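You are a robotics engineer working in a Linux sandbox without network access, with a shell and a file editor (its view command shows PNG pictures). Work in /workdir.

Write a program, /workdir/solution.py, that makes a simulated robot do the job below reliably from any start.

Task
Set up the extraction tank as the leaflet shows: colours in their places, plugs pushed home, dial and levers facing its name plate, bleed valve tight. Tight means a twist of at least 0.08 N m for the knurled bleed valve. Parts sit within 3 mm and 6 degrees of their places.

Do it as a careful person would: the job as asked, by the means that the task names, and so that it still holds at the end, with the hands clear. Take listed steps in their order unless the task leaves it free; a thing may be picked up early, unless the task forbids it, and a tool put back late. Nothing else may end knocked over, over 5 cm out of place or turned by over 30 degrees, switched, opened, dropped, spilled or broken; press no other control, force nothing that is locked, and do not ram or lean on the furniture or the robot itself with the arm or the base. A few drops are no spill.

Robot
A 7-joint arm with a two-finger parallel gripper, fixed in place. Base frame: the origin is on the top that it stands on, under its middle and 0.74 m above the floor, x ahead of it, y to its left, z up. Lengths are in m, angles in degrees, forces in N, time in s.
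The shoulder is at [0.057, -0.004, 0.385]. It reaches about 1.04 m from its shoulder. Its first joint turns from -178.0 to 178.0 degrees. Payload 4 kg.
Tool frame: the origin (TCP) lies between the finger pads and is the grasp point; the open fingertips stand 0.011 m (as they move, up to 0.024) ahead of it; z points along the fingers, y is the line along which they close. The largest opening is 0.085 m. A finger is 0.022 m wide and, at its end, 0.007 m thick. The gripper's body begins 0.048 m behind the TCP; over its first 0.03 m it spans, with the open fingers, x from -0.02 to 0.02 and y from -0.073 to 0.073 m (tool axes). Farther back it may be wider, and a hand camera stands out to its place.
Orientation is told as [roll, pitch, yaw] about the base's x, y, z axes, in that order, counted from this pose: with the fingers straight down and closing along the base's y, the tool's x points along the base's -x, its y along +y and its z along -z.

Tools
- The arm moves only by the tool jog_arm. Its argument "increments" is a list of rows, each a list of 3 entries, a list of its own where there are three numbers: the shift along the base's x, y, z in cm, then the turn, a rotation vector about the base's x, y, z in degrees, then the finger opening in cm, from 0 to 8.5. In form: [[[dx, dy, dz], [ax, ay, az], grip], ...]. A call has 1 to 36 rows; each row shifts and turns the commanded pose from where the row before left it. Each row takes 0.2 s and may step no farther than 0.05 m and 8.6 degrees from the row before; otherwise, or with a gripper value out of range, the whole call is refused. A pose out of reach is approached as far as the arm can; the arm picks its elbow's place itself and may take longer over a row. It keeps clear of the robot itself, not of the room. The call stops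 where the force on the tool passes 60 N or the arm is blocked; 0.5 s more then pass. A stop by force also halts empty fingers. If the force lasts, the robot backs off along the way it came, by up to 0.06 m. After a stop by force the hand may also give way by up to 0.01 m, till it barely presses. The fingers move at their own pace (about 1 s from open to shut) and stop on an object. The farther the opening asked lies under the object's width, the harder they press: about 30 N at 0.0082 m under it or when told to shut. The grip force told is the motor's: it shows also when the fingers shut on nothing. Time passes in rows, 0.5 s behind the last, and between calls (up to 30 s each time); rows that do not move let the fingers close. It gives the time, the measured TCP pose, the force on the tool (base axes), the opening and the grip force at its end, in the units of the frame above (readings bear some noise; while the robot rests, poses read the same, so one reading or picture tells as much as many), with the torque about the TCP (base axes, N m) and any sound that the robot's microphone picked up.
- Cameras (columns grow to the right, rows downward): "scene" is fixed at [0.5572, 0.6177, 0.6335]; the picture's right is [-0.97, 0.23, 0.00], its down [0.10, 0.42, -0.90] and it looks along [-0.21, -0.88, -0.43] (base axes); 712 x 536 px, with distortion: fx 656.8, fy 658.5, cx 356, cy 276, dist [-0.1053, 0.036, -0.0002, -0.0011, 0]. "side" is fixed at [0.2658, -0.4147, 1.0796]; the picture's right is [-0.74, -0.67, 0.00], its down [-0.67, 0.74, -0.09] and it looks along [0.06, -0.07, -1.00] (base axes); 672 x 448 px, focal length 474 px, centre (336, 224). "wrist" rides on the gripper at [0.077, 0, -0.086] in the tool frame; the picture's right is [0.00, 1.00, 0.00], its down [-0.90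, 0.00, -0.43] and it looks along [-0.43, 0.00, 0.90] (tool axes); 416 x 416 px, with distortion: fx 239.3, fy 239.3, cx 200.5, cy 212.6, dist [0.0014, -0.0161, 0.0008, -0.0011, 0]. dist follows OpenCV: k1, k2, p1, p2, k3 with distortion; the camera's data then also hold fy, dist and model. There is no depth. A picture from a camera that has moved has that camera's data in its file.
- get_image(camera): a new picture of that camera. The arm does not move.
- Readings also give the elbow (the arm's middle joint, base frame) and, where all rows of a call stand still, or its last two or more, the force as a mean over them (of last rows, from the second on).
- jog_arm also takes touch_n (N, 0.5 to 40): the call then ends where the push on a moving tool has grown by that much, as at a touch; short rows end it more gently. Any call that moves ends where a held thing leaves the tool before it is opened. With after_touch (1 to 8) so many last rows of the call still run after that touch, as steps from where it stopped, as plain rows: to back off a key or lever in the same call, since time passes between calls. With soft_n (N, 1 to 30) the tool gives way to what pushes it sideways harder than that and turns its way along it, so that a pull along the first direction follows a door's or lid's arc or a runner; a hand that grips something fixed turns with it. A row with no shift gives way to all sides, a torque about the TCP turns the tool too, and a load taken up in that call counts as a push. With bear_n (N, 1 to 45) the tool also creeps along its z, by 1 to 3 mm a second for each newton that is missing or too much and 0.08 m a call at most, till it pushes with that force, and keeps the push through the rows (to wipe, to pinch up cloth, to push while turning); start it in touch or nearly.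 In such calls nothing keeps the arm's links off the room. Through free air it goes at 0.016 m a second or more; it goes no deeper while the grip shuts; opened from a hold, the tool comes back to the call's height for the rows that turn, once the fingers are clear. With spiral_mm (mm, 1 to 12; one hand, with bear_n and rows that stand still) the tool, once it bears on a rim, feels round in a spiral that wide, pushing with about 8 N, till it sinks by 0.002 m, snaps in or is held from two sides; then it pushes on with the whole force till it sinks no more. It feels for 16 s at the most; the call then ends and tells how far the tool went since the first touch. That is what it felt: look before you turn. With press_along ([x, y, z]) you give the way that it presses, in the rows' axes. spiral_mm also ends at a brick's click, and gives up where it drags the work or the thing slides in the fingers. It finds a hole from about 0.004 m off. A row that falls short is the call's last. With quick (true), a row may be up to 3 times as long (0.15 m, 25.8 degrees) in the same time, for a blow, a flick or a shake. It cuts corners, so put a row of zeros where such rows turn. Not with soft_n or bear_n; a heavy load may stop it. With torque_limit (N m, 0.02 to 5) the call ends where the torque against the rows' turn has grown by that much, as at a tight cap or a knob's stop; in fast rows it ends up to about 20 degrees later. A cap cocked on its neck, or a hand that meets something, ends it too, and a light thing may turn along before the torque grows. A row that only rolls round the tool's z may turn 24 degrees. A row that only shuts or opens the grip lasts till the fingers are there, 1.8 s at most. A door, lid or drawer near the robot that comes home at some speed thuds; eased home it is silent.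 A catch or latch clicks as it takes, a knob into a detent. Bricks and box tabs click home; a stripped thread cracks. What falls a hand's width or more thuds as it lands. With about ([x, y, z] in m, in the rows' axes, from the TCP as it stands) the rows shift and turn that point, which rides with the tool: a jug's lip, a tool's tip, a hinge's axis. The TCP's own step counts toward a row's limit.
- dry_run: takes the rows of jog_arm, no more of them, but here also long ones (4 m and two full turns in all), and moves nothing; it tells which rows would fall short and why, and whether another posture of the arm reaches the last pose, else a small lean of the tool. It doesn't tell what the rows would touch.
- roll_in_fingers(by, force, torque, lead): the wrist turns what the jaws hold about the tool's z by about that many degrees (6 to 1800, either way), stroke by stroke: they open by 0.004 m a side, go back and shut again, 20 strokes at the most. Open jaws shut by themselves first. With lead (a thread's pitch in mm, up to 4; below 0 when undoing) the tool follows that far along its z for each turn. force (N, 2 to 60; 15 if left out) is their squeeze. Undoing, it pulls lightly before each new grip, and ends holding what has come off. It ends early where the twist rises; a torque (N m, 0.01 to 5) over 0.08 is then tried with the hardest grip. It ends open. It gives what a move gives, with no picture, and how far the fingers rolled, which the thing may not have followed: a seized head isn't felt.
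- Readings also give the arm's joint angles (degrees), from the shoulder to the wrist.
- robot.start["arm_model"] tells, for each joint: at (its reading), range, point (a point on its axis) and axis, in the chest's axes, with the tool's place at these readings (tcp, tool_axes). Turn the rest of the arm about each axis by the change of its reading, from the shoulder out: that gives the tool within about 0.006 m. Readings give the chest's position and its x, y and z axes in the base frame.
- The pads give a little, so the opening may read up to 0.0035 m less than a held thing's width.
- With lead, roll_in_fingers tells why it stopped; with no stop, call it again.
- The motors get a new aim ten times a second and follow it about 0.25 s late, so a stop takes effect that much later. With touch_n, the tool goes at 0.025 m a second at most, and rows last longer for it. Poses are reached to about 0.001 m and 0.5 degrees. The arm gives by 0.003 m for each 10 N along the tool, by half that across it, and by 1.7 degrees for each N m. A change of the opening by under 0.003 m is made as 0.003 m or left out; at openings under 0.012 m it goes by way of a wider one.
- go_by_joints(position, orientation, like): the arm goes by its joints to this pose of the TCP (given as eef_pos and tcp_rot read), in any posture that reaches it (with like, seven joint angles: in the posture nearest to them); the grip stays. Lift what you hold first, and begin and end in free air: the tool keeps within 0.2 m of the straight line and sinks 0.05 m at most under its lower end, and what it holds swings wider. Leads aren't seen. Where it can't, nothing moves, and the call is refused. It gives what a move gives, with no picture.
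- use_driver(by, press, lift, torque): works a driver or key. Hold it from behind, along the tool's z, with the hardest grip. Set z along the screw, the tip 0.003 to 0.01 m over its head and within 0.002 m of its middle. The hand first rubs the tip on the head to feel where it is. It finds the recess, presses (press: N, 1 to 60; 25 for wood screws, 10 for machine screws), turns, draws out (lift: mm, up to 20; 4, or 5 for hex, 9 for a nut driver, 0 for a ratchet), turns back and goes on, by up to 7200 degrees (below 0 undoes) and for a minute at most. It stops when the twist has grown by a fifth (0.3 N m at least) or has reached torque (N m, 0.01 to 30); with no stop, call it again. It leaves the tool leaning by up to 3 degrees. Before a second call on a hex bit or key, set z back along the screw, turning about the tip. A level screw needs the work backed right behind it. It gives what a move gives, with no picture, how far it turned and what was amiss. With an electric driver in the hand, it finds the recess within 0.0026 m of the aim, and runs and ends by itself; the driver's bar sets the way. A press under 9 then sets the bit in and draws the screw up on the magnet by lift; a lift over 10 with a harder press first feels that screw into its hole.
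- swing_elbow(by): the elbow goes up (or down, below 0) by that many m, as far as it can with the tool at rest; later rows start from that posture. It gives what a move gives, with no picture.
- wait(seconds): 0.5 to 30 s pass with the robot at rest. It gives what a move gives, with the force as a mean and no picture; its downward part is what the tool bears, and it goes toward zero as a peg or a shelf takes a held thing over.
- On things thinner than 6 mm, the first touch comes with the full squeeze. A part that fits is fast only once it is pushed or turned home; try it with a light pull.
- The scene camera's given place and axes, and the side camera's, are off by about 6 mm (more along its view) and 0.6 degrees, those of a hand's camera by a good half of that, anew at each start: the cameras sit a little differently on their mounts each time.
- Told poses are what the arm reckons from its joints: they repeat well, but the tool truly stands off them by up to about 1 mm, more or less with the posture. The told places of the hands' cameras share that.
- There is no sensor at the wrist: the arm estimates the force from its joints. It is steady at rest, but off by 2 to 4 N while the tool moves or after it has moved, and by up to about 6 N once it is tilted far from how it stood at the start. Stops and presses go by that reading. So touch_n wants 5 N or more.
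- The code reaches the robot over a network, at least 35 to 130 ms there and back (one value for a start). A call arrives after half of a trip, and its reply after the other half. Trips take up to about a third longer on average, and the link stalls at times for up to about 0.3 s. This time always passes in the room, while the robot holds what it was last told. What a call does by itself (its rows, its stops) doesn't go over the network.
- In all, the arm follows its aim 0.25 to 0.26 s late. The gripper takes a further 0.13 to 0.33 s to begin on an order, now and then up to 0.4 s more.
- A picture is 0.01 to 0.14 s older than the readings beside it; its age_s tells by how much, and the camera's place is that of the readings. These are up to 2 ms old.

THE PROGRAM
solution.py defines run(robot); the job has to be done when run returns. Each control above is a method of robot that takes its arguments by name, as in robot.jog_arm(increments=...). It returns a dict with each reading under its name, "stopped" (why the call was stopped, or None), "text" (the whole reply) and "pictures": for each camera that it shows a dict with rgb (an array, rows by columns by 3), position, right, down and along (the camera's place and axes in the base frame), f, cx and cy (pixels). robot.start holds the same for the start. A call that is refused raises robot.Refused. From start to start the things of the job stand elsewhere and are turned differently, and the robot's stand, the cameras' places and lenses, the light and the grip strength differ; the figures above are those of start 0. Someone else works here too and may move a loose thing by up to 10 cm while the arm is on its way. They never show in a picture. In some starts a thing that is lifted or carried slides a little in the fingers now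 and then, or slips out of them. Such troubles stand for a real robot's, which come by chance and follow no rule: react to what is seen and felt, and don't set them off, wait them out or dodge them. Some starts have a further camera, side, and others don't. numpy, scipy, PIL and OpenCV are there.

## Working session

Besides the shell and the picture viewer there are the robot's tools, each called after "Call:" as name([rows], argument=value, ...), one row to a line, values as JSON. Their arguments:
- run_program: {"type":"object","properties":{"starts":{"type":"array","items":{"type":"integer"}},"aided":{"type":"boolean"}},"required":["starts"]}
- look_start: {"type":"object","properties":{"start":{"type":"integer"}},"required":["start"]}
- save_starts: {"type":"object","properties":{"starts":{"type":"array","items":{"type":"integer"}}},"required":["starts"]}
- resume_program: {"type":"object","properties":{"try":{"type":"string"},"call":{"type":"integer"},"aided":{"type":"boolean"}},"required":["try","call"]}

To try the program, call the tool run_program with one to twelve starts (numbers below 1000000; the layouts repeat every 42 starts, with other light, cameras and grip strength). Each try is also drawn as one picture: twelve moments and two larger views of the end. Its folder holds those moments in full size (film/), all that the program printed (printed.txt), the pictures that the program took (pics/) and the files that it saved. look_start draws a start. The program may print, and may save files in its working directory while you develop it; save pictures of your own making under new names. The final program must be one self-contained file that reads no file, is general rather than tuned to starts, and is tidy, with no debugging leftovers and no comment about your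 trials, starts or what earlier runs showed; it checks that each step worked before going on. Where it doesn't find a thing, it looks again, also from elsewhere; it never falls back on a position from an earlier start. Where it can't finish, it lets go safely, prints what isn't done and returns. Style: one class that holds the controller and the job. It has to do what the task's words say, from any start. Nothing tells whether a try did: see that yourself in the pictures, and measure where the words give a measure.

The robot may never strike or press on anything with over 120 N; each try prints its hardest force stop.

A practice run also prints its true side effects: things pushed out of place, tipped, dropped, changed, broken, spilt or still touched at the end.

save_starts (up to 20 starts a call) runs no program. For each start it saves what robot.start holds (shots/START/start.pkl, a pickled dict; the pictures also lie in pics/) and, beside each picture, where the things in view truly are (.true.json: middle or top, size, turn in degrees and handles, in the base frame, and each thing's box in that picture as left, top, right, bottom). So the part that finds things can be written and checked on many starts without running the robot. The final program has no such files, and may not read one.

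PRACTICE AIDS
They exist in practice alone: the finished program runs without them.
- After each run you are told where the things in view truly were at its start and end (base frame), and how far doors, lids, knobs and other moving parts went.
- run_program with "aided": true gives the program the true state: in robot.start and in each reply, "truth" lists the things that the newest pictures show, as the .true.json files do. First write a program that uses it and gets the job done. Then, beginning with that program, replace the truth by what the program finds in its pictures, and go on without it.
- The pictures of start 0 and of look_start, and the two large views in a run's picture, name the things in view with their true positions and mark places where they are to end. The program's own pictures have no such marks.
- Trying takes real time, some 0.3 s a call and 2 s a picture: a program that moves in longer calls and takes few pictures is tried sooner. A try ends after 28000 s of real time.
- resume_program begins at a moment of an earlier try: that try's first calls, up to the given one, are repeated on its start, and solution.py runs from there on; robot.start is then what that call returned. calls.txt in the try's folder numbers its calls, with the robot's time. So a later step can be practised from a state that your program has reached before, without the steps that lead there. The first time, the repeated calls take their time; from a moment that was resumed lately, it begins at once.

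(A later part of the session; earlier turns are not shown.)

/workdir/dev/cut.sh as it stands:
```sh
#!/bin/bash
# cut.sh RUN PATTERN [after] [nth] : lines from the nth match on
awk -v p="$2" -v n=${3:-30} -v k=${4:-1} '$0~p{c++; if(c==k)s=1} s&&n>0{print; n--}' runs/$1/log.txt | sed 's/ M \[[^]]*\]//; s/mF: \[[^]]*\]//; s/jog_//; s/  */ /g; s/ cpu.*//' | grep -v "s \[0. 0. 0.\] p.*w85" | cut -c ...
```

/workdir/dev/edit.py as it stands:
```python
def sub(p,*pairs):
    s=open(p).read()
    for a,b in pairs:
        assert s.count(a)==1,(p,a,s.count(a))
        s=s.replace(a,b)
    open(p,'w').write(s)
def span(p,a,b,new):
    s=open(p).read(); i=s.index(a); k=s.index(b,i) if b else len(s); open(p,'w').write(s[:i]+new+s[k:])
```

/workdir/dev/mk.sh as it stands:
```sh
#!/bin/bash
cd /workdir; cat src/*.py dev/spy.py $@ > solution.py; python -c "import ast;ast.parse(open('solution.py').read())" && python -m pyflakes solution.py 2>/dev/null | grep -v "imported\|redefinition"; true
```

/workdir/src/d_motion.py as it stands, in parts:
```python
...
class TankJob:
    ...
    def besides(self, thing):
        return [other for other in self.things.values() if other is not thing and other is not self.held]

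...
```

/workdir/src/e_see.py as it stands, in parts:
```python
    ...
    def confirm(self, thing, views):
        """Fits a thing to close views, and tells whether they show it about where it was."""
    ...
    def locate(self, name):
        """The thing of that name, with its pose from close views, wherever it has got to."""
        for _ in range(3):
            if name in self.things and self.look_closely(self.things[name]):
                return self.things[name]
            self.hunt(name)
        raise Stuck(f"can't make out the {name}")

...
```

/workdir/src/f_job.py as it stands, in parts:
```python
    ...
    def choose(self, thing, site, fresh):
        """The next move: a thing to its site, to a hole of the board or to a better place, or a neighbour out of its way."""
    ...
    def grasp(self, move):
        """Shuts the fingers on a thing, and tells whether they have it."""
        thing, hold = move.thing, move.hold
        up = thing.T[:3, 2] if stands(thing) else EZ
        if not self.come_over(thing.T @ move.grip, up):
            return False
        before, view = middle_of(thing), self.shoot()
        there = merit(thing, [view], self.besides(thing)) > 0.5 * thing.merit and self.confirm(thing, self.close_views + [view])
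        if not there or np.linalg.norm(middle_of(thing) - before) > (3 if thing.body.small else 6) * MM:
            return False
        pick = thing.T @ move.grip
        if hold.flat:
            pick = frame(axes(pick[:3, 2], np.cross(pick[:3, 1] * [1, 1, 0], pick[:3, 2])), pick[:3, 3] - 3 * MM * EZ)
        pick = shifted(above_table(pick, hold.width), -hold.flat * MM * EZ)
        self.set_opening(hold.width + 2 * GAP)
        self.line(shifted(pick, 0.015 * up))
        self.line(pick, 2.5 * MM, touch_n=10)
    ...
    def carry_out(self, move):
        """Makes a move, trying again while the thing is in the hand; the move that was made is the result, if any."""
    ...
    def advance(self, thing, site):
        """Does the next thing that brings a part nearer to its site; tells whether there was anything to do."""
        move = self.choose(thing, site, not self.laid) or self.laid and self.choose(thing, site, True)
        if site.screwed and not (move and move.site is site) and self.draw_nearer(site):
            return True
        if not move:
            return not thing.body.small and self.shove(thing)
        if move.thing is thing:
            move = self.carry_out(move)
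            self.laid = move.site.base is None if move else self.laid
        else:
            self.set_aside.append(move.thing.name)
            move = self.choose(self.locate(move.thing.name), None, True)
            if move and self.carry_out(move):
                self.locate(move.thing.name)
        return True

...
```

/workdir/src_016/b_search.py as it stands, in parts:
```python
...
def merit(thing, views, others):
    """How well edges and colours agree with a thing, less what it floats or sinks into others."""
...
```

View /workdir/viz/a.png

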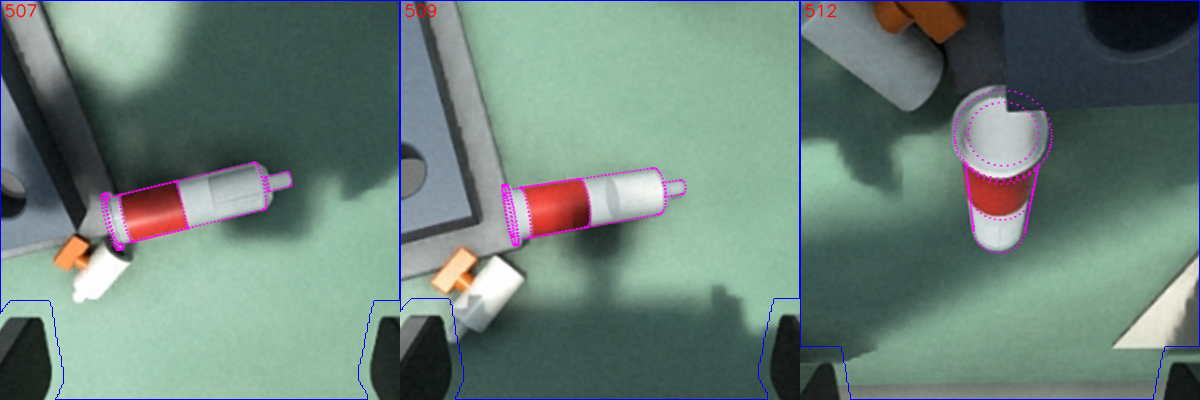

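```bash
cd /workdir; cat src/b_search.py
```

```text
# ---------------------------------------------------------------- finding things by their colours

def ramp(value, soft):
    return np.clip(0.5 + value / (2 * soft), 0, 1)


def tints(image):
    logs = np.log(image.astype(np.float32) + 4)
    return logs[..., [0, 2]] - logs[..., 1:2]


def colour_cast(views):
    """The camera's tint, taken from the green table top."""
    found = np.concatenate([tints(v.image)[(v.free > 0) & (np.abs(v.image.max(2) - 138) < 108)] for v in views])
    green = -found.sum(1)
    low, high = np.percentile(green, [60, 90])
    return np.median(found[(green > low) & (green < high)], 0) + np.float32([0.2, 0.12])


def colour_maps(view, cast):
    """For each colour's name, how much each pixel looks like it (0 to 1)."""
    u, v = np.moveaxis(tints(view.image) - cast, -1, 0)
    hue, depth = np.degrees(np.arctan2(v, u)), np.hypot(u, v)
    maps = {name: ramp(half - np.abs(wrap(hue - at)), 4) * ramp(depth - least, 0.3 * least)
            for name, (at, half, least) in HUES.items()}
    maps["table"] = ramp(-u - v - 0.17, 0.05) * ramp(0.5 - depth, 0.05) * ramp(-v + 0.01, 0.03)
    maps["grey"] = ramp(0.17 - np.abs(u + v), 0.05) * ramp(0.36 - depth, 0.06)
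    maps["tinted"] = ramp(depth - 0.17, 0.05)
    bright = view.image.mean(2)
    around = cv2.medianBlur(np.where(view.free > 0, bright, np.median(bright)).astype(np.uint8), 71)
    light = np.log((bright + 8) / (around + 8.0))
    maps["white"] = maps["grey"] * ramp(light + 0.12, 0.3) * ramp(0.3 - (v - u), 0.15)
    maps["black"] = ramp(-light - 0.3, 0.25) * ramp(0.4 - depth, 0.1) * ramp(0.3 - np.abs(u + v), 0.1)
    return {name: m.astype(np.float32) for name, m in maps.items()}


def table_heading(picture):
    """The direction from the robot in which the fixed camera sees most of the green top."""
    steps = np.arange(-0.85, 0.85, 0.01)
    places = field(steps, steps, 0)
    rgb = sample(picture["rgb"], project(SimpleNamespace(lens=lens_of(picture), T=told_camera(picture)), places))
    seen = (np.abs(np.linalg.norm(places, axis=1) - 0.6) < 0.25) & rgb.any(1)
    green = -tints(rgb[seen]).sum(1)
    return heading(places[seen][green > 0.65 * np.percentile(green, 92)].mean(0))


def table_top(views):
    """The green top: its outline (rows of inward normal and offset) and how much of it is bare round each place."""
    steps = np.arange(-1.2, 1.2, 0.005)
    places = np.stack(np.meshgrid(steps, steps, [0.0]), -1)[:, :, 0]
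    green = sum(sample(v.maps["table"] * v.free, project(v, places)) for v in views)
    green = green > 0.6 * sum(sample(v.free, project(v, places)) for v in views) + 0.05
    green = cv2.morphologyEx(green.astype(np.uint8), cv2.MORPH_OPEN, np.ones((5, 5), np.uint8))
    _, labels, stats, _ = cv2.connectedComponentsWithStats(cv2.dilate(green, np.ones((9, 9), np.uint8)))
    green = (green > 0) & (labels == 1 + stats[1:, cv2.CC_STAT_AREA].argmax())
    return SimpleNamespace(edges=-ConvexHull(places[green][:, :2]).equations,
                           bare=0.005 * cv2.distanceTransform(green.astype(np.uint8), cv2.DIST_L2, 5))


def bare_round(top, points):
    return sample(top.bare, (points[..., :2] + 1.2) / 0.005)


def inset(top, points):
    """How far points lie inside the table's outline."""
    return np.min(points[..., :2] @ top.edges[:, :2].T + top.edges[:, 2], -1)


def pinhole(view, local):
    return local[..., :2] / np.maximum(local[..., 2:], 0.02) * np.float32(view.lens.f) + np.float32(view.lens.centre)


def likeness(body, poses, views):
    """How well the body's colours agree with the views at each of many poses (0 to 1)."""
    paint, scores, areas = body.paint, [], []
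    for name in np.unique(paint.colours):
        points, normals = (a[paint.colours == name].astype(np.float32) for a in (paint.points, paint.normals))
        areas.append(np.linalg.norm(normals, axis=1).sum())
        agreed, seen = 0.035 * areas[-1] * (name in body.shy), 0.1 * areas[-1]
        for view in views:
            T = (inverse(view.T) @ poses).astype(np.float32)
            local = carry(T, points)
            pixels = pinhole(view, local)
            facing = np.einsum("nij,nij->ni", normals @ np.swapaxes(T[:, :3, :3], 1, 2), local)
            weight = np.maximum(-facing / np.maximum(local[..., 2], 0.02), 0) * sample(view.free, pixels)
            agreed += np.sum(weight * sample(view.maps[name], pixels), 1)
            seen += weight.sum(1)
        scores.append(agreed / seen)
    return np.exp(np.average(np.log(np.array(scores) + 0.15), 0, np.array(areas) ** 0.25)) - 0.15


def spread_out(places, scores, apart, most):
    """Indices of the best places that keep apart from each other."""
    chosen, open_ = [], np.ones(len(scores), bool)
    while open_.any() and len(chosen) < most:
        chosen.append(np.where(open_, scores, -np.inf).argmax())
        open_ &= np.linalg.norm(places - places[chosen[-1]], axis=1) > apart
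    return np.array(chosen, int)


def ground_level(places, others):
    """How much higher than on the board a small thing would lie at places."""
    level = np.zeros(len(places))
    for other in others:
        local = carry(inverse(other.T), places)[:, :2]
        for box in other.body.boxes if not other.body.small else ():
            inside = np.all((local > box[:2, 0]) & (local < box[:2, 1]), 1) & (box[2, 1] < 0.12)
            level = np.maximum(level, inside * (other.T[2, 3] + box[2, 1] - 0.024))
    return level


def sightings(body, views, others, centre, radius, top):
    """Points round a centre at which the views agree on the body's telling colour."""
    name, _, spacing = body.mark
    steps = np.arange(-radius, radius, 0.6 * spacing * MM)
    places = np.stack(np.meshgrid(centre[0] + steps, centre[1] + steps, centre[2] + np.array(body.heights) * MM), -1).reshape(-1, 3)
    places = places[(np.linalg.norm(places[:, :2] - centre[:2], axis=1) < radius) & (inset(top, places) > -0.7 * body.size)]
    places = (places + body.small * ground_level(places, others)[:, None] * EZ).astype(np.float32)
    votes, seen = 0, 0.4
    for view in views:
        blur = 0.4 * spacing * MM * view.lens.f[0] / np.linalg.norm(view.T[:3, 3] - centre)
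        pixels = pinhole(view, carry(inverse(view.T).astype(np.float32), places))
        votes += sample(cv2.GaussianBlur(view.maps[name] * view.free, (0, 0), blur), pixels)
        seen += sample(view.free, pixels)
    votes = votes / seen
    places, votes = places[votes > 0.04].astype(float), votes[votes > 0.04]
    for other in others:
        votes *= distance_to(other.body, carry(inverse(other.T), places)) > 0
    strong = votes > 0.25 * votes.max(initial=0)
    return places[strong][spread_out(places[strong], votes[strong], spacing * MM, 14000 // len(body.rests))]


def landmarks(body, poses):
    """Points by which two poses of a body are told apart, as one row for each pose."""
    offsets = np.array([-EZ, EZ] if body.round else [-EZ, EZ, EY]) * body.size * 0.7
    return carry(poses, body.middle + offsets).reshape(len(poses), -1)


def climb(body, poses, views, shift, twist, chance, steps=8):
    """Improves the likeness of each pose by ever smaller random changes."""
    for scale in np.geomspace(1, 0.15, steps):
        jitter = chance.normal(size=(len(poses), 20, 6)) * scale * np.r_[shift, twist]
        jitter[:, 0] = 0
        R = from_rotvec(jitter[..., 3:].reshape(-1, 3)).reshape(len(poses), -1, 3, 3) @ poses[:, None, :3, :3]
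        pivot = spot(poses, np.array(body.mark[1]) * MM)[:, None] + jitter[..., :3] * MM
        trials = frame(R, pivot - R @ (np.array(body.mark[1]) * MM))
        scores = likeness(body, trials.reshape(-1, 4, 4), views).reshape(len(poses), -1)
        poses = trials[np.arange(len(poses)), scores.argmax(1)]
    return poses, scores.max(1)


def merit(thing, views, others):
    """How well edges and colours agree with a thing, less what it floats or sinks into others."""
    score = support(thing, views, others) + 0.6 * likeness(thing.body, thing.T[None], views)[0]
    if thing.in_hand is not None or not thing.body.small:
        return score
    points = carry(thing.T, thing.body.points[::3])
    rest = min([points[:, 2].min()] + [distance_to(o.body, carry(inverse(o.T), points), True).min() for o in others])
    return score - 0.04 * np.clip(abs(rest) / MM - 2, 0, 8)


def hop(thing, views, others, slack, chance, tries):
    """Fits a thing again from poses near the best so far, so as not to rest on a wrong edge."""
    best, most = thing.T, merit(thing, views, others)
    for _ in range(tries):
        step = chance.normal(size=6) * slack * np.r_[[0.5 * MM] * 3, [0.3 * np.pi / 180] * 3]
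        thing.T = nudged(shifted(best, spot(best, thing.body.middle) - best[:3, 3]), step) @ frame(p=-thing.body.middle)
        fit(thing, views, others, slack, (4, 3, 2, 2))
        score = merit(thing, views, others)
        if score > most:
            best, most = thing.T, score
    thing.T = best
    return most


def holes_for(thing, radius):
    """Poses in a thing's frame at which a foot of a radius would stand in one of its holes."""
    return [frame(p=[x, y, floor]) for x, y, floor, _, r in thing.body.holes if -0.2 * MM < r - radius < 1.5 * MM]


def overlaps(thing, other):
    """Whether two small parts claim the same room."""
    core = np.concatenate([stations(a, b, 3 * MM) for a, b, _ in thing.body.rods])
    return np.mean(distance_to(other.body, carry(inverse(other.T) @ thing.T, core)) < -2 * MM) > 0.25


def without(view, things):
    """The view with the things blanked out."""
    free = view.free.copy()
    for thing in things:
        pixels = np.clip(project(view, carry(thing.T, thing.body.points)), -999, 999)
        cv2.fillConvexPoly(free, cv2.convexHull(pixels.round().astype(np.int32)), 0)
    return SimpleNamespace(**{**vars(view), "free": cv2.erode(free, np.ones((3, 3), np.uint8))})


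def candidates(body, views, others, centre, radius, top, chance, breadth):
    """Things that might be the body somewhere round a centre, each with its merit, the best first."""
    rest = [without(view, [other for other in others if other.body.small]) for view in views]
    places = sightings(body, rest, others, centre, radius, top)
    mark, slack, apart = np.array(body.mark[1]) * MM, np.array(body.slack), 2.2 * body.mark[2] * MM
    poses = frame(body.rests, places[:, None] - body.rests @ mark).reshape(-1, 4, 4)
    poses = poses[carry(poses, body.points[::10])[..., 2].min(1) > -8 * MM]
    sites = []
    if len(poses):
        scores, marks = likeness(body, poses, rest), spot(poses, mark)
        for k in spread_out(marks, scores, apart, 10):
            near = np.flatnonzero(np.linalg.norm(marks - marks[k], axis=1) <= apart)
            near = near[spread_out(landmarks(body, poses[near]), scores[near], 0.6 * body.size, breadth)]
            sites.append(climb(body, poses[near], rest, 0.6 * slack[:3], 0.7 * slack[3:], chance))
    for hole in [o.T @ h for o in others if body.small and stands(o) for h in holes_for(o, body.foot)]:
        poses = hole @ frame(turn(EZ, np.arange(0, 360, 360 if body.round else 15)))
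        scores = likeness(body, poses, rest)
        if np.linalg.norm(hole[:2, 3] - centre[:2]) < radius and scores.max() > 0.1:
            sites.append((poses[scores > 0.85 * scores.max()], scores[scores > 0.85 * scores.max()]))
    found, best = [], max([scores.max() for _, scores in sites], default=0)
    for poses, scores in sites:
        most = breadth if scores.max() > 0.9 * best else 4 if scores.max() > 0.6 * best else 1
        for T in poses[spread_out(landmarks(body, poses), scores, 0.4 * body.size, most)]:
            found.append(make_thing(body, T))
            fit(found[-1], views, others, slack, (5, 3, 2, 2))
            found[-1].merit = merit(found[-1], views, others)
    found.sort(key=lambda thing: -thing.merit)
    for thing in found[:3]:
        thing.merit = hop(thing, views, others, slack, chance, 6)
    small = [other for other in others if other.body.small and body.small]
    return sorted([t for t in found if not any(overlaps(t, other) for other in small)], key=lambda t: -t.merit)


def plate_side(tank, views):
    """How much more the tank's -y wall than its +y wall shows a dark blue plate."""
    contrast = 0
    for view in views:
        for side in (-1, 1):
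            if abs(spot(inverse(tank.T), view.T[:3, 3])[1] - side * 0.05) < 0.08:
                continue
            shades = []
            for xs in (np.arange(-40, 41, 4), np.r_[-70:-50:3, 52:72:3]):
                pixels = project(view, carry(tank.T, field(xs, side * 50.5, [14, 16, 18]) * MM))
                rgb = sample(view.image, pixels)[sample(view.free, pixels) > 0] + 4
                shades += [np.median(np.log(rgb[:, 2] / rgb[:, 0]) - 0.5 * np.log(rgb[:, 0]))] if len(rgb) > 9 else []
            if len(shades) == 2:
                contrast -= side * (shades[0] - shades[1])
    return contrast
```

```bash
cd /workdir; python - <<'E'
exec(open('dev/edit.py').read())
sub('src/f_job.py',('''        there = merit(thing, [view], self.besides(thing)) > 0.5 * thing.merit and self.confirm(thing, self.close_views + [view])
''','''        there = self.confirm(thing, self.close_views + [view]) and merit(thing, [view], self.besides(thing)) > 0.45
'''),('''            self.set_aside.append(move.thing.name)
            move = self.choose(self.locate(move.thing.name), None, True)
            if move and self.carry_out(move):
                self.locate(move.thing.name)
''','''            name = move.thing.name
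            move = self.choose(self.locate(name), None, True)
            if not move or self.carry_out(move):
                self.set_aside.append(name)
                self.locate(name)
'''))
E
dev/mk.sh
```

```text
(no output)
```

Call:
run_program(starts=[1,8,13,17,21,27,34,36], aided=true)

```text
start 1: the program ran to its end; ended at 1878 s after 892 calls; force stops 0; side effects: none; picture: runs/026_start1/film.png
truly, at the start (base frame, m): extraction tank middle [0.595, 0.358, 0.036], turned -116.0 degrees; white tube rack middle [0.858, 0.382, 0.021], turned 174.0 degrees; teal tank lid middle [0.89, 0.222, 0.021], turned 82.0 degrees; red collection tube middle [0.263, 0.383, 0.025], turned 17.0 degrees; yellow collection tube middle [0.332, 0.215, 0.031], turned -179.0 degrees; blue collection tube middle [0.259, 0.317, 0.025], turned 26.0 degrees; vacuum gauge middle [0.427, 0.434, 0.014], turned -106.0 degrees; knurled bleed valve middle [0.339, 0.385, 0.024], turned -179.0 degrees; white stopcock middle [0.362, 0.175, 0.008], turned -77.0 degrees; red sorbent cartridge middle [0.298, 0.148, 0.012], turned -160.0 degrees; white stopcock middle [0.38, 0.32, 0.029], turned 1.0 degrees; yellow sorbent cartridge middle [0.438, 0.097, 0.01], turned -83.0 degrees; white stopcock middle [0.275, 0.239, 0.006], turned 128.0 degrees; blue sorbent cartridge middle [0.381, 0.272, 0.047], turned -179.0 degrees; cartridge board middle [0.38, 0.3, 0.012], turned -179.0 degrees; leaflet middle [0.538, -0.021, 0.133], turned 178.0 degrees
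truly, at the end (base frame, m): extraction tank middle [0.595, 0.358, 0.036], turned -116.0 degrees; white tube rack middle [0.595, 0.359, 0.025], turned -117.0 degrees; teal tank lid middle [0.595, 0.359, 0.08], turned -116.0 degrees; red collection tube middle [0.616, 0.4, 0.039], turned 11.0 degrees; yellow collection tube middle [0.596, 0.359, 0.039], turned 178.0 degrees; blue collection tube middle [0.574, 0.318, 0.039], turned 32.0 degrees; vacuum gauge middle [0.654, 0.403, 0.118], turned -117.0 degrees; knurled bleed valve middle [0.595, 0.285, 0.099], turned -174.0 degrees; white stopcock middle [0.59, 0.362, 0.104], turned -116.0 degrees; red sorbent cartridge middle [0.616, 0.401, 0.148], turned -177.0 degrees; white stopcock middle [0.569, 0.321, 0.104], turned -117.0 degrees; yellow sorbent cartridge middle [0.595, 0.36, 0.148], turned -104.0 degrees; white stopcock middle [0.611, 0.403, 0.104], turned -117.0 degrees; blue sorbent cartridge middle [0.574, 0.319, 0.148], turned 170.0 degrees; cartridge board middle [0.38, 0.3, 0.012], turned -180.0 degrees; lid board middle [0.829, 0.321, 0.003], turned -179.0 degrees
The extraction tank is set up.

start 8: the program ran to its end; ended at 1499 s after 660 calls; force stops 0; side effects: none; picture: runs/026_start8/film.png
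truly, at the start (base frame, m): extraction tank middle [0.666, -0.164, 0.036], turned -15.0 degrees; white tube rack middle [0.896, -0.294, 0.021], turned 143.0 degrees; teal tank lid middle [0.797, -0.39, 0.021], turned 146.0 degrees; red collection tube middle [0.456, 0.101, 0.009], turned -136.0 degrees; yellow collection tube middle [0.353, -0.061, 0.025], turned -137.0 degrees; blue collection tube middle [0.488, -0.106, 0.031], turned 135.0 degrees; vacuum gauge middle [0.643, 0.054, 0.013], turned 41.0 degrees; knurled bleed valve middle [0.544, 0.078, 0.024], turned 135.0 degrees; white stopcock middle [0.594, 0.102, 0.006], turned -125.0 degrees; red sorbent cartridge middle [0.368, 0.013, 0.01], turned 174.0 degrees; white stopcock middle [0.412, -0.096, 0.011], turned -155.0 degrees; yellow sorbent cartridge middle [0.47, -0.05, 0.046], turned -16.0 degrees; white stopcock middle [0.507, 0.116, 0.007], turned -140.0 degrees; blue sorbent cartridge middle [0.439, -0.138, 0.01], turned -128.0 degrees; cartridge board middle [0.513, -0.01, 0.012], turned 135.0 degrees
truly, at the end (base frame, m): extraction tank middle [0.666, -0.164, 0.036], turned -15.0 degrees; white tube rack middle [0.667, -0.163, 0.025], turned 164.0 degrees; teal tank lid middle [0.666, -0.164, 0.08], turned -15.0 degrees; red collection tube middle [0.622, -0.151, 0.039], turned 160.0 degrees; yellow collection tube middle [0.667, -0.163, 0.039], turned -131.0 degrees; blue collection tube middle [0.711, -0.176, 0.039], turned 133.0 degrees; vacuum gauge middle [0.611, -0.114, 0.118], turned -16.0 degrees; knurled bleed valve middle [0.739, -0.149, 0.099], turned 144.0 degrees; white stopcock middle [0.665, -0.169, 0.104], turned -15.0 degrees; red sorbent cartridge middle [0.368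, 0.013, 0.01], turned 174.0 degrees; white stopcock middle [0.407, -0.083, 0.011], turned -152.0 degrees; yellow sorbent cartridge middle [0.454, -0.071, 0.042], turned -10.0 degrees; white stopcock middle [0.62, -0.157, 0.104], turned -16.0 degrees; blue sorbent cartridge middle [0.418, -0.037, 0.042], turned 119.0 degrees; cartridge board middle [0.513, -0.011, 0.012], turned 135.0 degrees; leaflet middle [0.438, -0.338, 0.133], turned 133.0 degrees
Not done: the stopcock 3 isn't in its place. Not fitted: red cartridge, yellow cartridge, blue cartridge, stopcock 3.

start 13: the program ran to its end; ended at 1705 s after 839 calls; force stops 1, the hardest at 60 N; side effects: none; picture: runs/026_start13/film.png
truly, at the start (base frame, m): extraction tank middle [0.746, -0.139, 0.036], turned 56.0 degrees; white tube rack middle [0.933, -0.348, 0.021], turned -50.0 degrees; teal tank lid middle [0.794, -0.385, 0.021], turned 139.0 degrees; red collection tube middle [0.446, -0.154, 0.025], turned 176.0 degrees; yellow collection tube middle [0.417, -0.035, 0.031], turned 135.0 degrees; blue collection tube middle [0.406, -0.088, 0.025], turned -48.0 degrees; vacuum gauge middle [0.634, 0.069, 0.013], turned -119.0 degrees; knurled bleed valve middle [0.544, 0.078, 0.024], turned 135.0 degrees; white stopcock middle [0.358, -0.018, 0.006], turned 50.0 degrees; red sorbent cartridge middle [0.431, 0.096, 0.01], turned -49.0 degrees; white stopcock middle [0.526, 0.003, 0.029], turned -45.0 degrees; yellow sorbent cartridge middle [0.511, -0.091, 0.046], turned 108.0 degrees; white stopcock middle [0.492, 0.1, 0.01], turned -171.0 degrees; blue sorbent cartridge middle [0.408, 0.045, 0.012], turned -155.0 degrees
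truly, at the end (base frame, m): extraction tank middle [0.746, -0.139, 0.036], turned 56.0 degrees; white tube rack middle [0.747, -0.139, 0.025], turned -124.0 degrees; teal tank lid middle [0.746, -0.139, 0.08], turned 56.0 degrees; red collection tube middle [0.722, -0.177, 0.039], turned 175.0 degrees; yellow collection tube middle [0.748, -0.14, 0.039], turned 136.0 degrees; blue collection tube middle [0.774, -0.102, 0.039], turned -43.0 degrees; vacuum gauge middle [0.681, -0.175, 0.118], turned 56.0 degrees; knurled bleed valve middle [0.756, -0.066, 0.099], turned 142.0 degrees; white stopcock middle [0.75, -0.142, 0.104], turned 56.0 degrees; red sorbent cartridge middle [0.72, -0.177, 0.148], turned -36.0 degrees; white stopcock middle [0.776, -0.104, 0.104], turned 56.0 degrees; yellow sorbent cartridge middle [0.746, -0.139, 0.148], turned 119.0 degrees; white stopcock middle [0.724, -0.18, 0.104], turned 57.0 degrees; blue sorbent cartridge middle [0.772, -0.101, 0.148], turned 136.0 degrees; cartridge board middle [0.512, -0.011, 0.012], turned 135.0 degrees; lid board middle [0.831, -0.343, 0.003], turned 139.0 degrees
The extraction tank is set up.

start 17: the program ran to its end; ended at 1731 s after 802 calls; force stops 0; side effects: none; picture: runs/026_start17/film.png
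truly, at the start (base frame, m): extraction tank middle [0.689, -0.145, 0.036], turned -23.0 degrees; white tube rack middle [0.927, -0.296, 0.021], turned 99.0 degrees; teal tank lid middle [0.812, -0.395, 0.021], turned 126.0 degrees; red collection tube middle [0.546, 0.164, 0.009], turned -14.0 degrees; yellow collection tube middle [0.371, 0.02, 0.009], turned 36.0 degrees; blue collection tube middle [0.488, -0.106, 0.031], turned 135.0 degrees; vacuum gauge middle [0.601, 0.021, 0.043], turned 135.0 degrees; knurled bleed valve middle [0.544, 0.078, 0.024], turned 135.0 degrees; white stopcock middle [0.471, 0.11, 0.006], turned 123.0 degrees; red sorbent cartridge middle [0.417, -0.107, 0.014], turned -173.0 degrees; white stopcock middle [0.446, 0.081, 0.006], turned 83.0 degrees; yellow sorbent cartridge middle [0.65, 0.051, 0.01], turned 36.0 degrees; white stopcock middle [0.442, -0.156, 0.006], turned 154.0 degrees; blue sorbent cartridge middle [0.361, -0.049, 0.014], turned 144.0 degrees; cartridge board middle [0.513, -0.01, 0.012], turned 135.0 degrees; leaflet middle [0.369, -0.342, 0.133], turned 141.0 degrees
truly, at the end (base frame, m): extraction tank middle [0.689, -0.145, 0.036], turned -23.0 degrees; white tube rack middle [0.689, -0.144, 0.025], turned 157.0 degrees; teal tank lid middle [0.69, -0.145, 0.08], turned -22.0 degrees; red collection tube middle [0.646, -0.125, 0.039], turned -90.0 degrees; yellow collection tube middle [0.689, -0.143, 0.039], turned 43.0 degrees; blue collection tube middle [0.731, -0.162, 0.039], turned 139.0 degrees; vacuum gauge middle [0.641, -0.09, 0.118], turned -22.0 degrees; knurled bleed valve middle [0.763, -0.14, 0.099], turned 138.0 degrees; white stopcock middle [0.73, -0.168, 0.104], turned -22.0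 degrees; red sorbent cartridge middle [0.647, -0.128, 0.148], turned -115.0 degrees; white stopcock middle [0.688, -0.151, 0.104], turned -22.0 degrees; yellow sorbent cartridge middle [0.691, -0.145, 0.148], turned -33.0 degrees; white stopcock middle [0.645, -0.133, 0.104], turned -22.0 degrees; blue sorbent cartridge middle [0.732, -0.163, 0.148], turned -69.0 degrees; lid board middle [0.874, -0.311, 0.003], turned 130.0 degrees; cartridge board middle [0.513, -0.011, 0.012], turned 135.0 degrees
The extraction tank is set up.

start 21: the program ran to its end; ended at 1514 s after 735 calls; force stops 0; side effects: none; picture: runs/026_start21/film.png
truly, at the start (base frame, m): extraction tank middle [0.564, -0.223, 0.036], turned 167.0 degrees; white tube rack middle [0.805, -0.319, 0.021], turned 133.0 degrees; teal tank lid middle [0.718, -0.401, 0.021], turned 133.0 degrees; red collection tube middle [0.346, -0.106, 0.031], turned 135.0 degrees; yellow collection tube middle [0.261, -0.111, 0.009], turned 136.0 degrees; blue collection tube middle [0.382, -0.141, 0.031], turned 135.0 degrees; vacuum gauge middle [0.551, 0.025, 0.017], turned -129.0 degrees; knurled bleed valve middle [0.438, 0.043, 0.024], turned 135.0 degrees; white stopcock middle [0.326, -0.148, 0.009], turned -95.0 degrees; red sorbent cartridge middle [0.297, 0.006, 0.012], turned 106.0 degrees; white stopcock middle [0.385, -0.071, 0.029], turned -17.0 degrees; yellow sorbent cartridge middle [0.215, -0.017, 0.01], turned 120.0 degrees; white stopcock middle [0.401, 0.085, 0.008], turned 102.0 degrees; blue sorbent cartridge middle [0.335, -0.184, 0.01], turned 157.0 degrees
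truly, at the end (base frame, m): extraction tank middle [0.564, -0.223, 0.036], turned 167.0 degrees; white tube rack middle [0.565, -0.224, 0.025], turned 167.0 degrees; teal tank lid middle [0.565, -0.224, 0.08], turned 167.0 degrees; red collection tube middle [0.61, -0.233, 0.039], turned 142.0 degrees; yellow collection tube middle [0.564, -0.225, 0.039], turned 99.0 degrees; blue collection tube middle [0.52, -0.213, 0.039], turned 137.0 degrees; vacuum gauge middle [0.622, -0.27, 0.118], turned 167.0 degrees; knurled bleed valve middle [0.493, -0.241, 0.099], turned 135.0 degrees; white stopcock middle [0.611, -0.228, 0.104], turned 167.0 degrees; red sorbent cartridge middle [0.61, -0.234, 0.148], turned 110.0 degrees; white stopcock middle [0.521, -0.208, 0.104], turned 167.0 degrees; yellow sorbent cartridge middle [0.565, -0.224, 0.148], turned -82.0 degrees; white stopcock middle [0.566, -0.218, 0.104], turned 167.0 degrees; blue sorbent cartridge middle [0.52, -0.214, 0.148], turned 113.0 degrees; cartridge board middle [0.407, -0.046, 0.012], turned 135.0 degrees; lid board middle [0.758, -0.364, 0.003], turned 133.0 degrees
The extraction tank is set up.

start 27: the program ran to its end; ended at 1437 s after 633 calls; force stops 0; side effects: none; picture: runs/026_start27/film.png
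truly, at the start (base frame, m): extraction tank middle [0.599, 0.251, 0.036], turned -175.0 degrees; white tube rack middle [0.835, 0.38, 0.021], turned 178.0 degrees; teal tank lid middle [0.893, 0.267, 0.021], turned 177.0 degrees; red collection tube middle [0.273, 0.176, 0.025], turned -104.0 degrees; yellow collection tube middle [0.36, 0.155, 0.025], turned 94.0 degrees; blue collection tube middle [0.275, 0.24, 0.025], turned -41.0 degrees; vacuum gauge middle [0.41, 0.39, 0.043], turned -180.0 degrees; knurled bleed valve middle [0.33, 0.39, 0.024], turned 180.0 degrees; white stopcock middle [0.275, 0.4, 0.008], turned 141.0 degrees; red sorbent cartridge middle [0.338, 0.247, 0.046], turned 94.0 degrees; white stopcock middle [0.37, 0.324, 0.029], turned 0.0 degrees; yellow sorbent cartridge middle [0.42, 0.277, 0.047], turned 180.0 degrees; white stopcock middle [0.265, 0.298, 0.006], turned 161.0 degrees; blue sorbent cartridge middle [0.407, 0.168, 0.013], turned -56.0 degrees; cartridge board middle [0.37, 0.305, 0.012], turned -180.0 degrees
truly, at the end (base frame, m): extraction tank middle [0.599, 0.251, 0.036], turned -175.0 degrees; white tube rack middle [0.6, 0.252, 0.025], turned -175.0 degrees; teal tank lid middle [0.6, 0.251, 0.08], turned -175.0 degrees; red collection tube middle [0.646, 0.255, 0.039], turned -100.0 degrees; yellow collection tube middle [0.6, 0.252, 0.039], turned 100.0 degrees; blue collection tube middle [0.554, 0.247, 0.039], turned -37.0 degrees; vacuum gauge middle [0.668, 0.224, 0.118], turned -175.0 degrees; knurled bleed valve middle [0.537, 0.212, 0.099], turned -171.0 degrees; white stopcock middle [0.599, 0.257, 0.104], turned -175.0 degrees; red sorbent cartridge middle [0.645, 0.255, 0.148], turned 96.0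 degrees; white stopcock middle [0.553, 0.252, 0.104], turned -175.0 degrees; yellow sorbent cartridge middle [0.599, 0.251, 0.148], turned -176.0 degrees; white stopcock middle [0.645, 0.261, 0.104], turned -174.0 degrees; blue sorbent cartridge middle [0.554, 0.246, 0.148], turned 120.0 degrees; cartridge board middle [0.37, 0.304, 0.012], turned 180.0 degrees; lid board middle [0.833, 0.315, 0.003], turned 178.0 degrees
The extraction tank is set up.

start 34: the program ran to its end; ended at 1732 s after 802 calls; force stops 0; side effects: ex column0 is still touched; picture: runs/026_start34/film.png
truly, at the start (base frame, m): extraction tank middle [0.511, -0.195, 0.036], turned 30.0 degrees; white tube rack middle [0.818, -0.356, 0.021], turned 44.0 degrees; teal tank lid middle [0.698, -0.47, 0.021], turned 128.0 degrees; red collection tube middle [0.348, -0.106, 0.031], turned 135.0 degrees; yellow collection tube middle [0.237, -0.091, 0.025], turned 94.0 degrees; blue collection tube middle [0.383, -0.141, 0.031], turned 135.0 degrees; vacuum gauge middle [0.296, -0.146, 0.011], turned 153.0 degrees; knurled bleed valve middle [0.44, 0.042, 0.024], turned 135.0 degrees; white stopcock middle [0.457, -0.068, 0.029], turned -45.0 degrees; red sorbent cartridge middle [0.412, 0.105, 0.01], turned 99.0 degrees; white stopcock middle [0.52, 0.038, 0.006], turned 23.0 degrees; yellow sorbent cartridge middle [0.423, -0.101, 0.047], turned 135.0 degrees; white stopcock middle [0.333, -0.18, 0.006], turned -178.0 degrees; blue sorbent cartridge middle [0.245, 0.056, 0.01], turned 133.0 degrees; leaflet middle [0.364, -0.406, 0.133], turned 135.0 degrees
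truly, at the end (base frame, m): extraction tank middle [0.511, -0.195, 0.036], turned 30.0 degrees; white tube rack middle [0.512, -0.196, 0.025], turned 30.0 degrees; teal tank lid middle [0.512, -0.195, 0.08], turned 30.0 degrees; red collection tube middle [0.472, -0.219, 0.039], turned 132.0 degrees; yellow collection tube middle [0.511, -0.196, 0.039], turned 84.0 degrees; blue collection tube middle [0.552, -0.173, 0.039], turned 128.0 degrees; vacuum gauge middle [0.439, -0.2, 0.118], turned 31.0 degrees; knurled bleed valve middle [0.552, -0.133, 0.099], turned 165.0 degrees; white stopcock middle [0.555, -0.177, 0.104], turned 30.0 degrees; red sorbent cartridge middle [0.034, 0.074, 0.11], turned 114.0 degrees; white stopcock middle [0.515, -0.2, 0.104], turned 30.0 degrees; yellow sorbent cartridge middle [0.422, -0.1, 0.047], turned 135.0 degrees; white stopcock middle [0.476, -0.223, 0.104], turned 31.0 degrees; blue sorbent cartridge middle [0.245, 0.056, 0.01], turned 133.0 degrees
Not done: can't find the red cartridge. Not fitted: red cartridge, yellow cartridge, blue cartridge.

start 36: the program ran to its end; ended at 1635 s after 785 calls; force stops 0; side effects: none; picture: runs/026_start36/film.png
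truly, at the start (base frame, m): extraction tank middle [0.644, -0.21, 0.036], turned -41.0 degrees; white tube rack middle [0.842, -0.396, 0.021], turned 160.0 degrees; teal tank lid middle [0.731, -0.496, 0.021], turned 139.0 degrees; red collection tube middle [0.28, -0.13, 0.025], turned 92.0 degrees; yellow collection tube middle [0.3, -0.086, 0.025], turned 25.0 degrees; blue collection tube middle [0.417, -0.177, 0.031], turned 135.0 degrees; vacuum gauge middle [0.551, -0.004, 0.014], turned -151.0 degrees; knurled bleed valve middle [0.474, 0.007, 0.024], turned 135.0 degrees; white stopcock middle [0.346, -0.178, 0.006], turned 64.0 degrees; red sorbent cartridge middle [0.387, -0.066, 0.047], turned 135.0 degrees; white stopcock middle [0.456, -0.068, 0.029], turned -45.0 degrees; yellow sorbent cartridge middle [0.446, 0.07, 0.012], turned 98.0 degrees; white stopcock middle [0.41, 0.016, 0.008], turned 111.0 degrees; blue sorbent cartridge middle [0.301, 0.028, 0.01], turned 141.0 degrees
truly, at the end (base frame, m): extraction tank middle [0.644, -0.21, 0.036], turned -41.0 degrees; white tube rack middle [0.645, -0.209, 0.025], turned 139.0 degrees; teal tank lid middle [0.645, -0.21, 0.08], turned -41.0 degrees; red collection tube middle [0.611, -0.179, 0.039], turned 97.0 degrees; yellow collection tube middle [0.645, -0.21, 0.039], turned 70.0 degrees; blue collection tube middle [0.679, -0.24, 0.039], turned 125.0 degrees; vacuum gauge middle [0.617, -0.142, 0.118], turned -41.0 degrees; knurled bleed valve middle [0.716, -0.229, 0.099], turned 138.0 degrees; white stopcock middle [0.641, -0.214, 0.104], turned -42.0 degrees; red sorbent cartridge middle [0.611, -0.18, 0.148], turned 100.0 degrees; white stopcock middle [0.675, -0.245, 0.104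], turned -42.0 degrees; yellow sorbent cartridge middle [0.645, -0.21, 0.148], turned -138.0 degrees; white stopcock middle [0.607, -0.184, 0.104], turned -41.0 degrees; blue sorbent cartridge middle [0.679, -0.24, 0.148], turned 117.0 degrees; lid board middle [0.767, -0.454, 0.003], turned 139.0 degrees; cartridge board middle [0.441, -0.081, 0.012], turned 135.0 degrees
The extraction tank is set up.
```

```bash
cd /workdir; python dev/rep.py 026
```

```text
026_start1 888 calls 1878s The extraction tank is set up.
  btu@153: P>ra@197(25 25 26 26 2)
  lid@202: HUNT_lid@215 shove_True@215 OFF_235_[_-2.1@234 REFUSED_go_by_@236 REFUSED_go_by_@243 REFUSED_go_by_@252 >gr(0) >ta(0)
  gauge@294: MISS>bo@314() P>bo@339(7 8 -2) P>li@390(9 10 11 11 2)
  s1@428: >gr(1) P>bo@491(6 6 6 -2) P>li@538(8 9 8 7)
  s2@543: NOTAKE@560 NOTAKE@574 >gr(2) P>bo@637(4 6 5 -2) P>li@691(8 9 10 9 10 6)
  yca@765: MISS>bo@787() >bo(2) >li(6)
  rra 1.0/-1 rtu 1.1/0 ytu 1.4/0 btu 1.6/0 lli 1.0/0 gga 0.5/-1 vva 1.2/0 s1 1.6/-1 s2 1.6/0 s3 2.0/-1 rca 1.9/0 yca 2.0/0 bca 2.5/0
026_start8 659 calls 1499s Not done: the stopcock 3 isn't in its place. 
  lid@191: OFF_208_[_3.8_@204 LEFT@208 HUNT_lid@212 slid4/0(e1)@236 >ta(0)
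  s1@342: REFUSED_go_by_@357 >bo(-2) >yca:bo(-2) P>li@456(8 10 6)
  s2@460: >gr(0) >bo(-1) P>li@554(7 9 7 6)
  s3@559: >bca:bo(-3) NOTAKE@617 NOTAKE@635 NOTAKE@652
026_start13 837 calls 1705s The extraction tank is set up.
  rack@28: OFF_43_[-2.2_-@42 >gr(-0) >ta(1)
  lid@189: >gr(0) P>ta@248(5 7 6 0)
  gauge@252: STOP@260 STOP@261 NOTAKE@265 NOTAKE@265 >gr(-1) REFUSED_go_by_@317 >li(1)
  s1@385: >bo(-2) P>li@455(8 7 7 7 6)
  s2@459: OFF_476_[-86.3@474 LEFT@476 HUNT_stopcock_@480 >gr(-0) >bo(-2) P>li@580(8 10 8 6)
  s3@584: MISS>li@675(18x 8..10) P>li@710(8 7 8 6)
  rca@714: P>li@747(7 4)
  rra 1.0/0 rtu 1.7/0 ytu 2.2/0 btu 2.5/0 lli 0.0/0 gga 0.9/0 vva 0.7/0 s1 1.2/1 s2 1.0/0 s3 0.7/0 rca 0.3/0 yca 0.0/0 bca 0.3/0
026_start17 798 calls 1731s The extraction tank is set up.
  rack@26: HUNT_rack@38 shove_True@38 >gr(-1) >ta(-1)
  rtu@103: >bo(-2) P>ra@168(23 24 23 -0)
  ytu@172: REFUSED_go_by_@168 TRAVEL_FAILED@184 NOTAKE@184 REFUSED_go_by_@197 >bo(-2) P>ra@261(22 23 23 -1)
  rca@660: REFUSED_go_by_@677 >li(4)
  rra 1.0/0 rtu 2.1/0 ytu 2.0/0 btu 1.0/0 lli 1.0/1 gga 1.1/1 vva 0.7/0 s1 1.0/1 s2 1.5/1t2 s3 1.1/1 rca 1.0/0 yca 2.0/0 bca 0.7/0
026_start21 734 calls 1514s The extraction tank is set up.
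  ytu@111: >gr(1) P>bo@174(12 12 -2) >ra(-0)
  s1@341: >gr(0) >bo(-1) P>li@445(8 8 8 5)
  bca@677: MISS>li@693() >li(5)
  rra 1.4/0 rtu 1.2/0 ytu 2.0/0 btu 0.9/0 lli 1.4/0 gga 1.1/0 vva 1.1/0 s1 1.1/0 s2 1.1/0 s3 1.2/0 rca 1.3/0 yca 1.4/0 bca 1.6/0
026_start27 632 calls 1437s The extraction tank is set up.
  btu@151: slid4/0(e0)@174 >ra(0)
  s1@282: NOTAKE@297 >gr(-1) >bo(-2) >li(5)
  s2@384: OFF_400_[_126.@398 LEFT@400 HUNT_stopcock_@404 >bo(-3) >li(4)
  rra 1.4/0 rtu 1.2/0 ytu 1.4/0 btu 0.8/0 lli 1.0/0 gga 0.4/0 vva 1.1/0 s1 0.9/1 s2 0.7/0 s3 1.0/0 rca 0.2/0 yca 0.0/0 bca 1.3/0
026_start34 802 calls 1732s Not done: can't find the red cartridge. 
  rack@25: HUNT_rack@37 shove_True@37 slid13/4(e2)@60 >gr(-1) >ta(-0)
  lid@197: slid7/1(e1)@285 MISS>ta@284(17x 7..14) P>ta@310(4 6 4)
  gauge@314: P>bo@363(6 8 8 7 -2) >li(0)
  valve@398: LEFT@413 HUNT_valve@417 >bo(-2) >li(4)
  s1@481: NOTAKE@500 >gr(-0) OFF_546_[_26.9@544 THUD@546 HUNT_stopcock_@550 >bo$57(-1) >li(6)
  s2@624: NOTAKE@642 NOTAKE@656 >gr(-1) >bo(-2) >li(6)
  rca@781: OFF_797_[-249.@794 THUD@797 HUNT_red_cartr@801 LOOK_FAILED_(a@801 LOOK_FAILED_(a@801 LOOK_FAILED_(a@801 LOOK_FAILED_(a@801 LOOK_FAILED_(a@801 LOOK_FAILED_(a@801 LOOK_FAILED_(a@801 LOOK_FAILED_(a@801 LOOK_FAILED_(a@801 LOOK_FAILED_(a@801 LOOK_FAILED_(a@801 LOOK_FAILED_(a@801 LOOK_FAILED_(a@801 LOOK_FAILED_(a@801 LOOK_FAILED_(a@801 LOOK_FAILED_(a@801 LOOK_FAILED_(a@801 LOOK_FAILED_(a@801 LOOK_FAILED_(a@801 LOOK_FAILED_(a@801 LOOK_FAILED_(a@801 LOOK_FAILED_(a@801 LOOK_FAILED_(a@801
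026_start36 784 calls 1635s The extraction tank is set up.
  rtu@85: slid2/1(e1)@105 >ra(0)
  lid@181: >gr(0) slid5/2(e1)@290 MISS>ta@289(17x 5..12) >ta(0)
  s1@407: NOTAKE@423 LEFT@440 HUNT_stopcock_@444 >gr(1) >bo(-2) P>li@544(7 8 7)
  s2@549: >gr(0) >bo(-2) ERR[0, 0, -5]@617 >li(1)
  rra 1.4/0 rtu 1.9/0 ytu 1.0/0 btu 0.3/0 lli 1.0/0 gga 1.2/0 vva 1.0/0 s1 1.6/0 s2 1.0/-1 s3 0.7/-1 rca 1.7/0 yca 1.0/0 bca 0.3/0
```

```bash
cd /workdir; dev/cut.sh 026_start13 "install gauge" 32 1 200; echo; dev/cut.sh 026_start8 "SNAP 6[01][0-9] locate" 60 1 150
```

```text
SNAP 252 install gauge
SNAP 252 locate gauge
 search 256 gauge 2 False 
 confirm 256 gauge 2 True 0.79 err [ 0.6 0.7 -2.7] tilt 84/87 yaw -115.7/-119.0
 touch_up board [-0.7 -0.7] sup 0.43 err [-0.4 -1.4 -0.1] tilt 0/0 yaw 135.0/135.0
 choose gauge -> board cost 40.8 w41.4 pick46 place39 cam+ tip [-0. 3.1 40.6]
 search 258 gauge 3 True 0.85 err [0.3 0.5 0.2] tilt 87/87 yaw 62.1/-119.0
 confirm 258 gauge 3 True 0.85 err [0.3 0.5 0.2] tilt 87/87 yaw 62.1/-119.0
 259 518s [0. 0. 0.] p [615.5 83.6 79.6] F [0.6 0.5 0.7] w49.3 g0 
 260 522s [ -5.3 -3.6 -43.8] p [624.5 104.1 78.9] F [-1.4 2.5 2.3] w49.3 g0 the wrist leant on something, up to 107 N hardest press of base, trunk or arm so far: 62 N stops so far: 1, the hardest at 6
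 261 524s [-13.9 -24.4 -58. ] touch=10 p [633.6 117.6 91.8] F [-0.3 2.7 3.3] w49.3 g0 the wrist leant on something, up to 62 N hardest press of base, trunk or arm so far: 62 N stops so far: 2, the har
 262 525s [0. 0. 0.] p [633.6 117.6 91.7] F [-0.4 2.6 3.3] w56.3 g0 the wrist leant on something, up to 5 N hardest press of base, trunk or arm so far: 62 N stops so far: 2, the hardest at 60 N
 263 526s [ 0. 0. 10.] p [633.7 117.9 101.6] F [1.2 3.9 0.8] w56.3 g0 the wrist leant on something, up to 20 N hardest press of base, trunk or arm so far: 62 N stops so far: 2, the hardest at 60 N
 264 527s [ 0. 0. 40.] p [634.2 118. 141.7] F [3.2 5.7 2.8] w56.3 g0 hardest press of base, trunk or arm so far: 62 N stops so far: 2, the hardest at 60 N
 take False
SNAP 265 locate gauge
 search 271 gauge 2 False 
 confirm 271 gauge 2 True 0.71 err [ 1. 2.7 -0.8] tilt 85/87 yaw 73.3/-117.0
 touch_up board [-0.5 0.1] sup 0.46 err [-0.9 -1.4 -0.1] tilt 0/0 yaw 135.1/135.0
 choose gauge -> ground cost 29.8 w41.4 pick1 place6 cam+ tip [-0.1 6.5 46.1]
 search 273 gauge 3 True 0.80 err [-0.6 -0.4 1.6] tilt 83/87 yaw 63.9/-117.0
 confirm 273 gauge 3 True 0.80 err [-0.6 -0.4 1.6] tilt 83/87 yaw 63.9/-117.0
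 take False
SNAP 273 locate gauge
 search 277 gauge 2 True 0.89 err [-0.4 -0.5 0.9] tilt 88/87 yaw -116.6/-117.0
 confirm 277 gauge 2 True 0.89 err [-0.4 -0.5 0.9] tilt 88/87 yaw -116.6/-117.0
 touch_up board [-0. -0.1] sup 0.52 err [-0.9 -1.4 -0.1] tilt 0/0 yaw 135.0/135.0
 choose gauge -> ground cost 28.2 w41.4 pick18 place18 cam- tip [ 0. 0.5 46. ]
 search 280 gauge 3 False 
 confirm 280 gauge 3 True 0.85 err [-0. -0.2 0.5] tilt 89/87 yaw -117.6/-117.0
 281 590s [0. 0. 0.] p [623.2 74.2 86.6] F [-0.8 1.9 0.8] w49.3 g0 hardest press of base, trunk or arm so far: 62 N stops so far: 2, the hardest at 60 N

SNAP 617 locate stopcock 3
 618 1387s [ 0. 0. 24.] p [ 400.4 -101.2 102.7] F [ 0.6 0.1 -1. ] w85.3 g0 
 search 623 stopcock 3 2 True 1.06 err [ 0.1 -0.7 0.2] tilt 89/90 yaw -156.3/-156.0
 confirm 623 stopcock 3 2 True 1.06 err [ 0.1 -0.7 0.2] tilt 89/90 yaw -156.3/-156.0
 touch_up board [-0.1 -0. ] sup 0.46 err [ 0.7 0.1 -0.1] tilt 0/0 yaw 135.2/135.0
 search 623 yellow cartridge 2 False 
 confirm 623 yellow cartridge 2 True 0.97 err [ 0.5 -0.5 -0.1] tilt 0/0 yaw -30.3/-10.0
 search 623 blue cartridge 2 False 
 confirm 623 blue cartridge 2 True 0.92 err [ 0.2 0.7 -0. ] tilt 0/0 yaw 47.2/119.0
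 choose stopcock 3 -> ground cost 42.2 w35.0 pick1 place0 cam- tip [ 0.7 -0.7 17.5]
 626 1420s [ 0. 0. -18.] p [407.7 -93.9 96.3] F [-0.2 -1.2 -1. ] w85.3 g0 
 confirm 627 stopcock 3 3 True 1.11 err [ 0.5 -0.3 1.8] tilt 91/90 yaw -154.8/-156.0
 628 1422s [0. 0. 0.] p [407.6 -93.8 96.1] F [-0.2 -1.2 -1. ] w43.2 g0 
 629 1423s [ 0.4 -0.2 -48.5] p [407.9 -94.3 48.1] F [ 0.3 -2. -1.5] w43.2 g0 
 630 1424s [ 0. 0. -15.] touch=10 p [407.5 -94.9 32.8] F [-1.1 -0.5 -1.2] w43.2 g0 
 631 1426s [0. 0. 0.] p [407.6 -95.1 33.7] F [-1.7 -0.6 -0.3] w25.9 g7 
 632 1427s [0. 0. 0.] p [407.5 -95. 33.2] F [-1.2 -0.1 -1.4] w41.8 g0 
 633 1428s [ 0. 0. 10.] p [407.5 -94.7 42.6] F [-1.8 -0.1 -0.3] w41.8 g0 
 634 1429s [ 0. 0. 40.] p [408. -94.7 82.8] F [-1.1 -0.3 -1.4] w41.8 g0 
 take False
SNAP 635 locate stopcock 3
 636 1432s [ 0. 0. 30.] p [407.7 -94.6 112.6] F [-0.4 0. -2.1] w85.3 g0 
 search 641 stopcock 3 2 True 0.97 err [ 0.8 -0.2 1.3] tilt 90/90 yaw -154.0/-154.0
 confirm 641 stopcock 3 2 True 0.97 err [ 0.8 -0.2 1.3] tilt 90/90 yaw -154.0/-154.0
 touch_up board [0.1 0. ] sup 0.45 err [ 0.7 0.2 -0.1] tilt 0/0 yaw 135.3/135.0
 search 641 yellow cartridge 2 False 
 confirm 641 yellow cartridge 2 True 0.93 err [ 0.4 -0.2 0.4] tilt 0/0 yaw -28.0/-10.0
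 search 641 blue cartridge 2 False 
 confirm 641 blue cartridge 2 True 0.82 err [0.3 0.4 0.5] tilt 1/0 yaw 48.2/119.0
 choose stopcock 3 -> ground cost 36.5 w35.0 pick0 place0 cam- tip [-0.1 -0.1 17.5]
 643 1464s [ 0. 0. -30.] p [406. -88.3 81.3] F [ 0.4 -1.6 0.4] w85.3 g0 
 confirm 644 stopcock 3 3 True 1.02 err [ 0.7 -0.2 1.3] tilt 90/90 yaw -153.9/-154.0
 645 1466s [0. 0. 0.] p [405.9 -88.3 81.5] F [ 0.3 -2.3 0.5] w42.8 g0 
 646 1467s [ -0.1 -0.1 -35. ] p [405.3 -87.8 46.3] F [-0.1 1. -0.3] w42.8 g0 
 647 1468s [ 0. 0. -15.] touch=10 p [405.1 -88. 31.2] F [-0.7 0.8 -0.9] w42.8 g0 
 648 1470s [0. 0. 0.] p [405.9 -88.7 33.5] F [0.4 1.5 3.4] w26.3 g2 
 649 1472s [0. 0. 0.] p [406. -88.6 33.6] F [ 0.6 1.4 -1.7] w42.5 g0 
 650 1473s [ 0. 0. 10.] p [404.8 -88. 41.2] F [ 0.1 1.2 -1.6] w42.5 g0 
 651 1474s [ 0. 0. 40.] p [405. -87.8 81.8] F [ 0.8 -0.9 0.1] w42.5 g0 
 take False
SNAP 652 locate stopcock 3
 653 1476s [ 0. 0. 30.] p [405.2 -88.3 111.9] F [ 1.4 -1. -2.6] w85.0 g0 
 confirm 658 stopcock 3 2 True 1.08 err [0.4 0. 0.8] tilt 90/90 yaw -151.8/-152.0
 touch_up board [0.2 0. ] sup 0.47 err [ 0.9 0.2 -0.1] tilt 0/0 yaw 135.3/135.0
 confirm 658 yellow cartridge 2 True 1.04 err [ 0.5 -0. 0.7] tilt 0/0 yaw -28.2/-10.0
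 search 658 blue cartridge 2 False 
 confirm 658 blue cartridge 2 True 0.96 err [0.4 0.7 0.5] tilt 0/0 yaw 47.3/119.0
 choose none
 659 1499s [ 0. 0. 80.] p [ 382.1 -103.2 164.6] F [-1.4 0. -2.3] w85.0 g0 
SNAP 659 end
```

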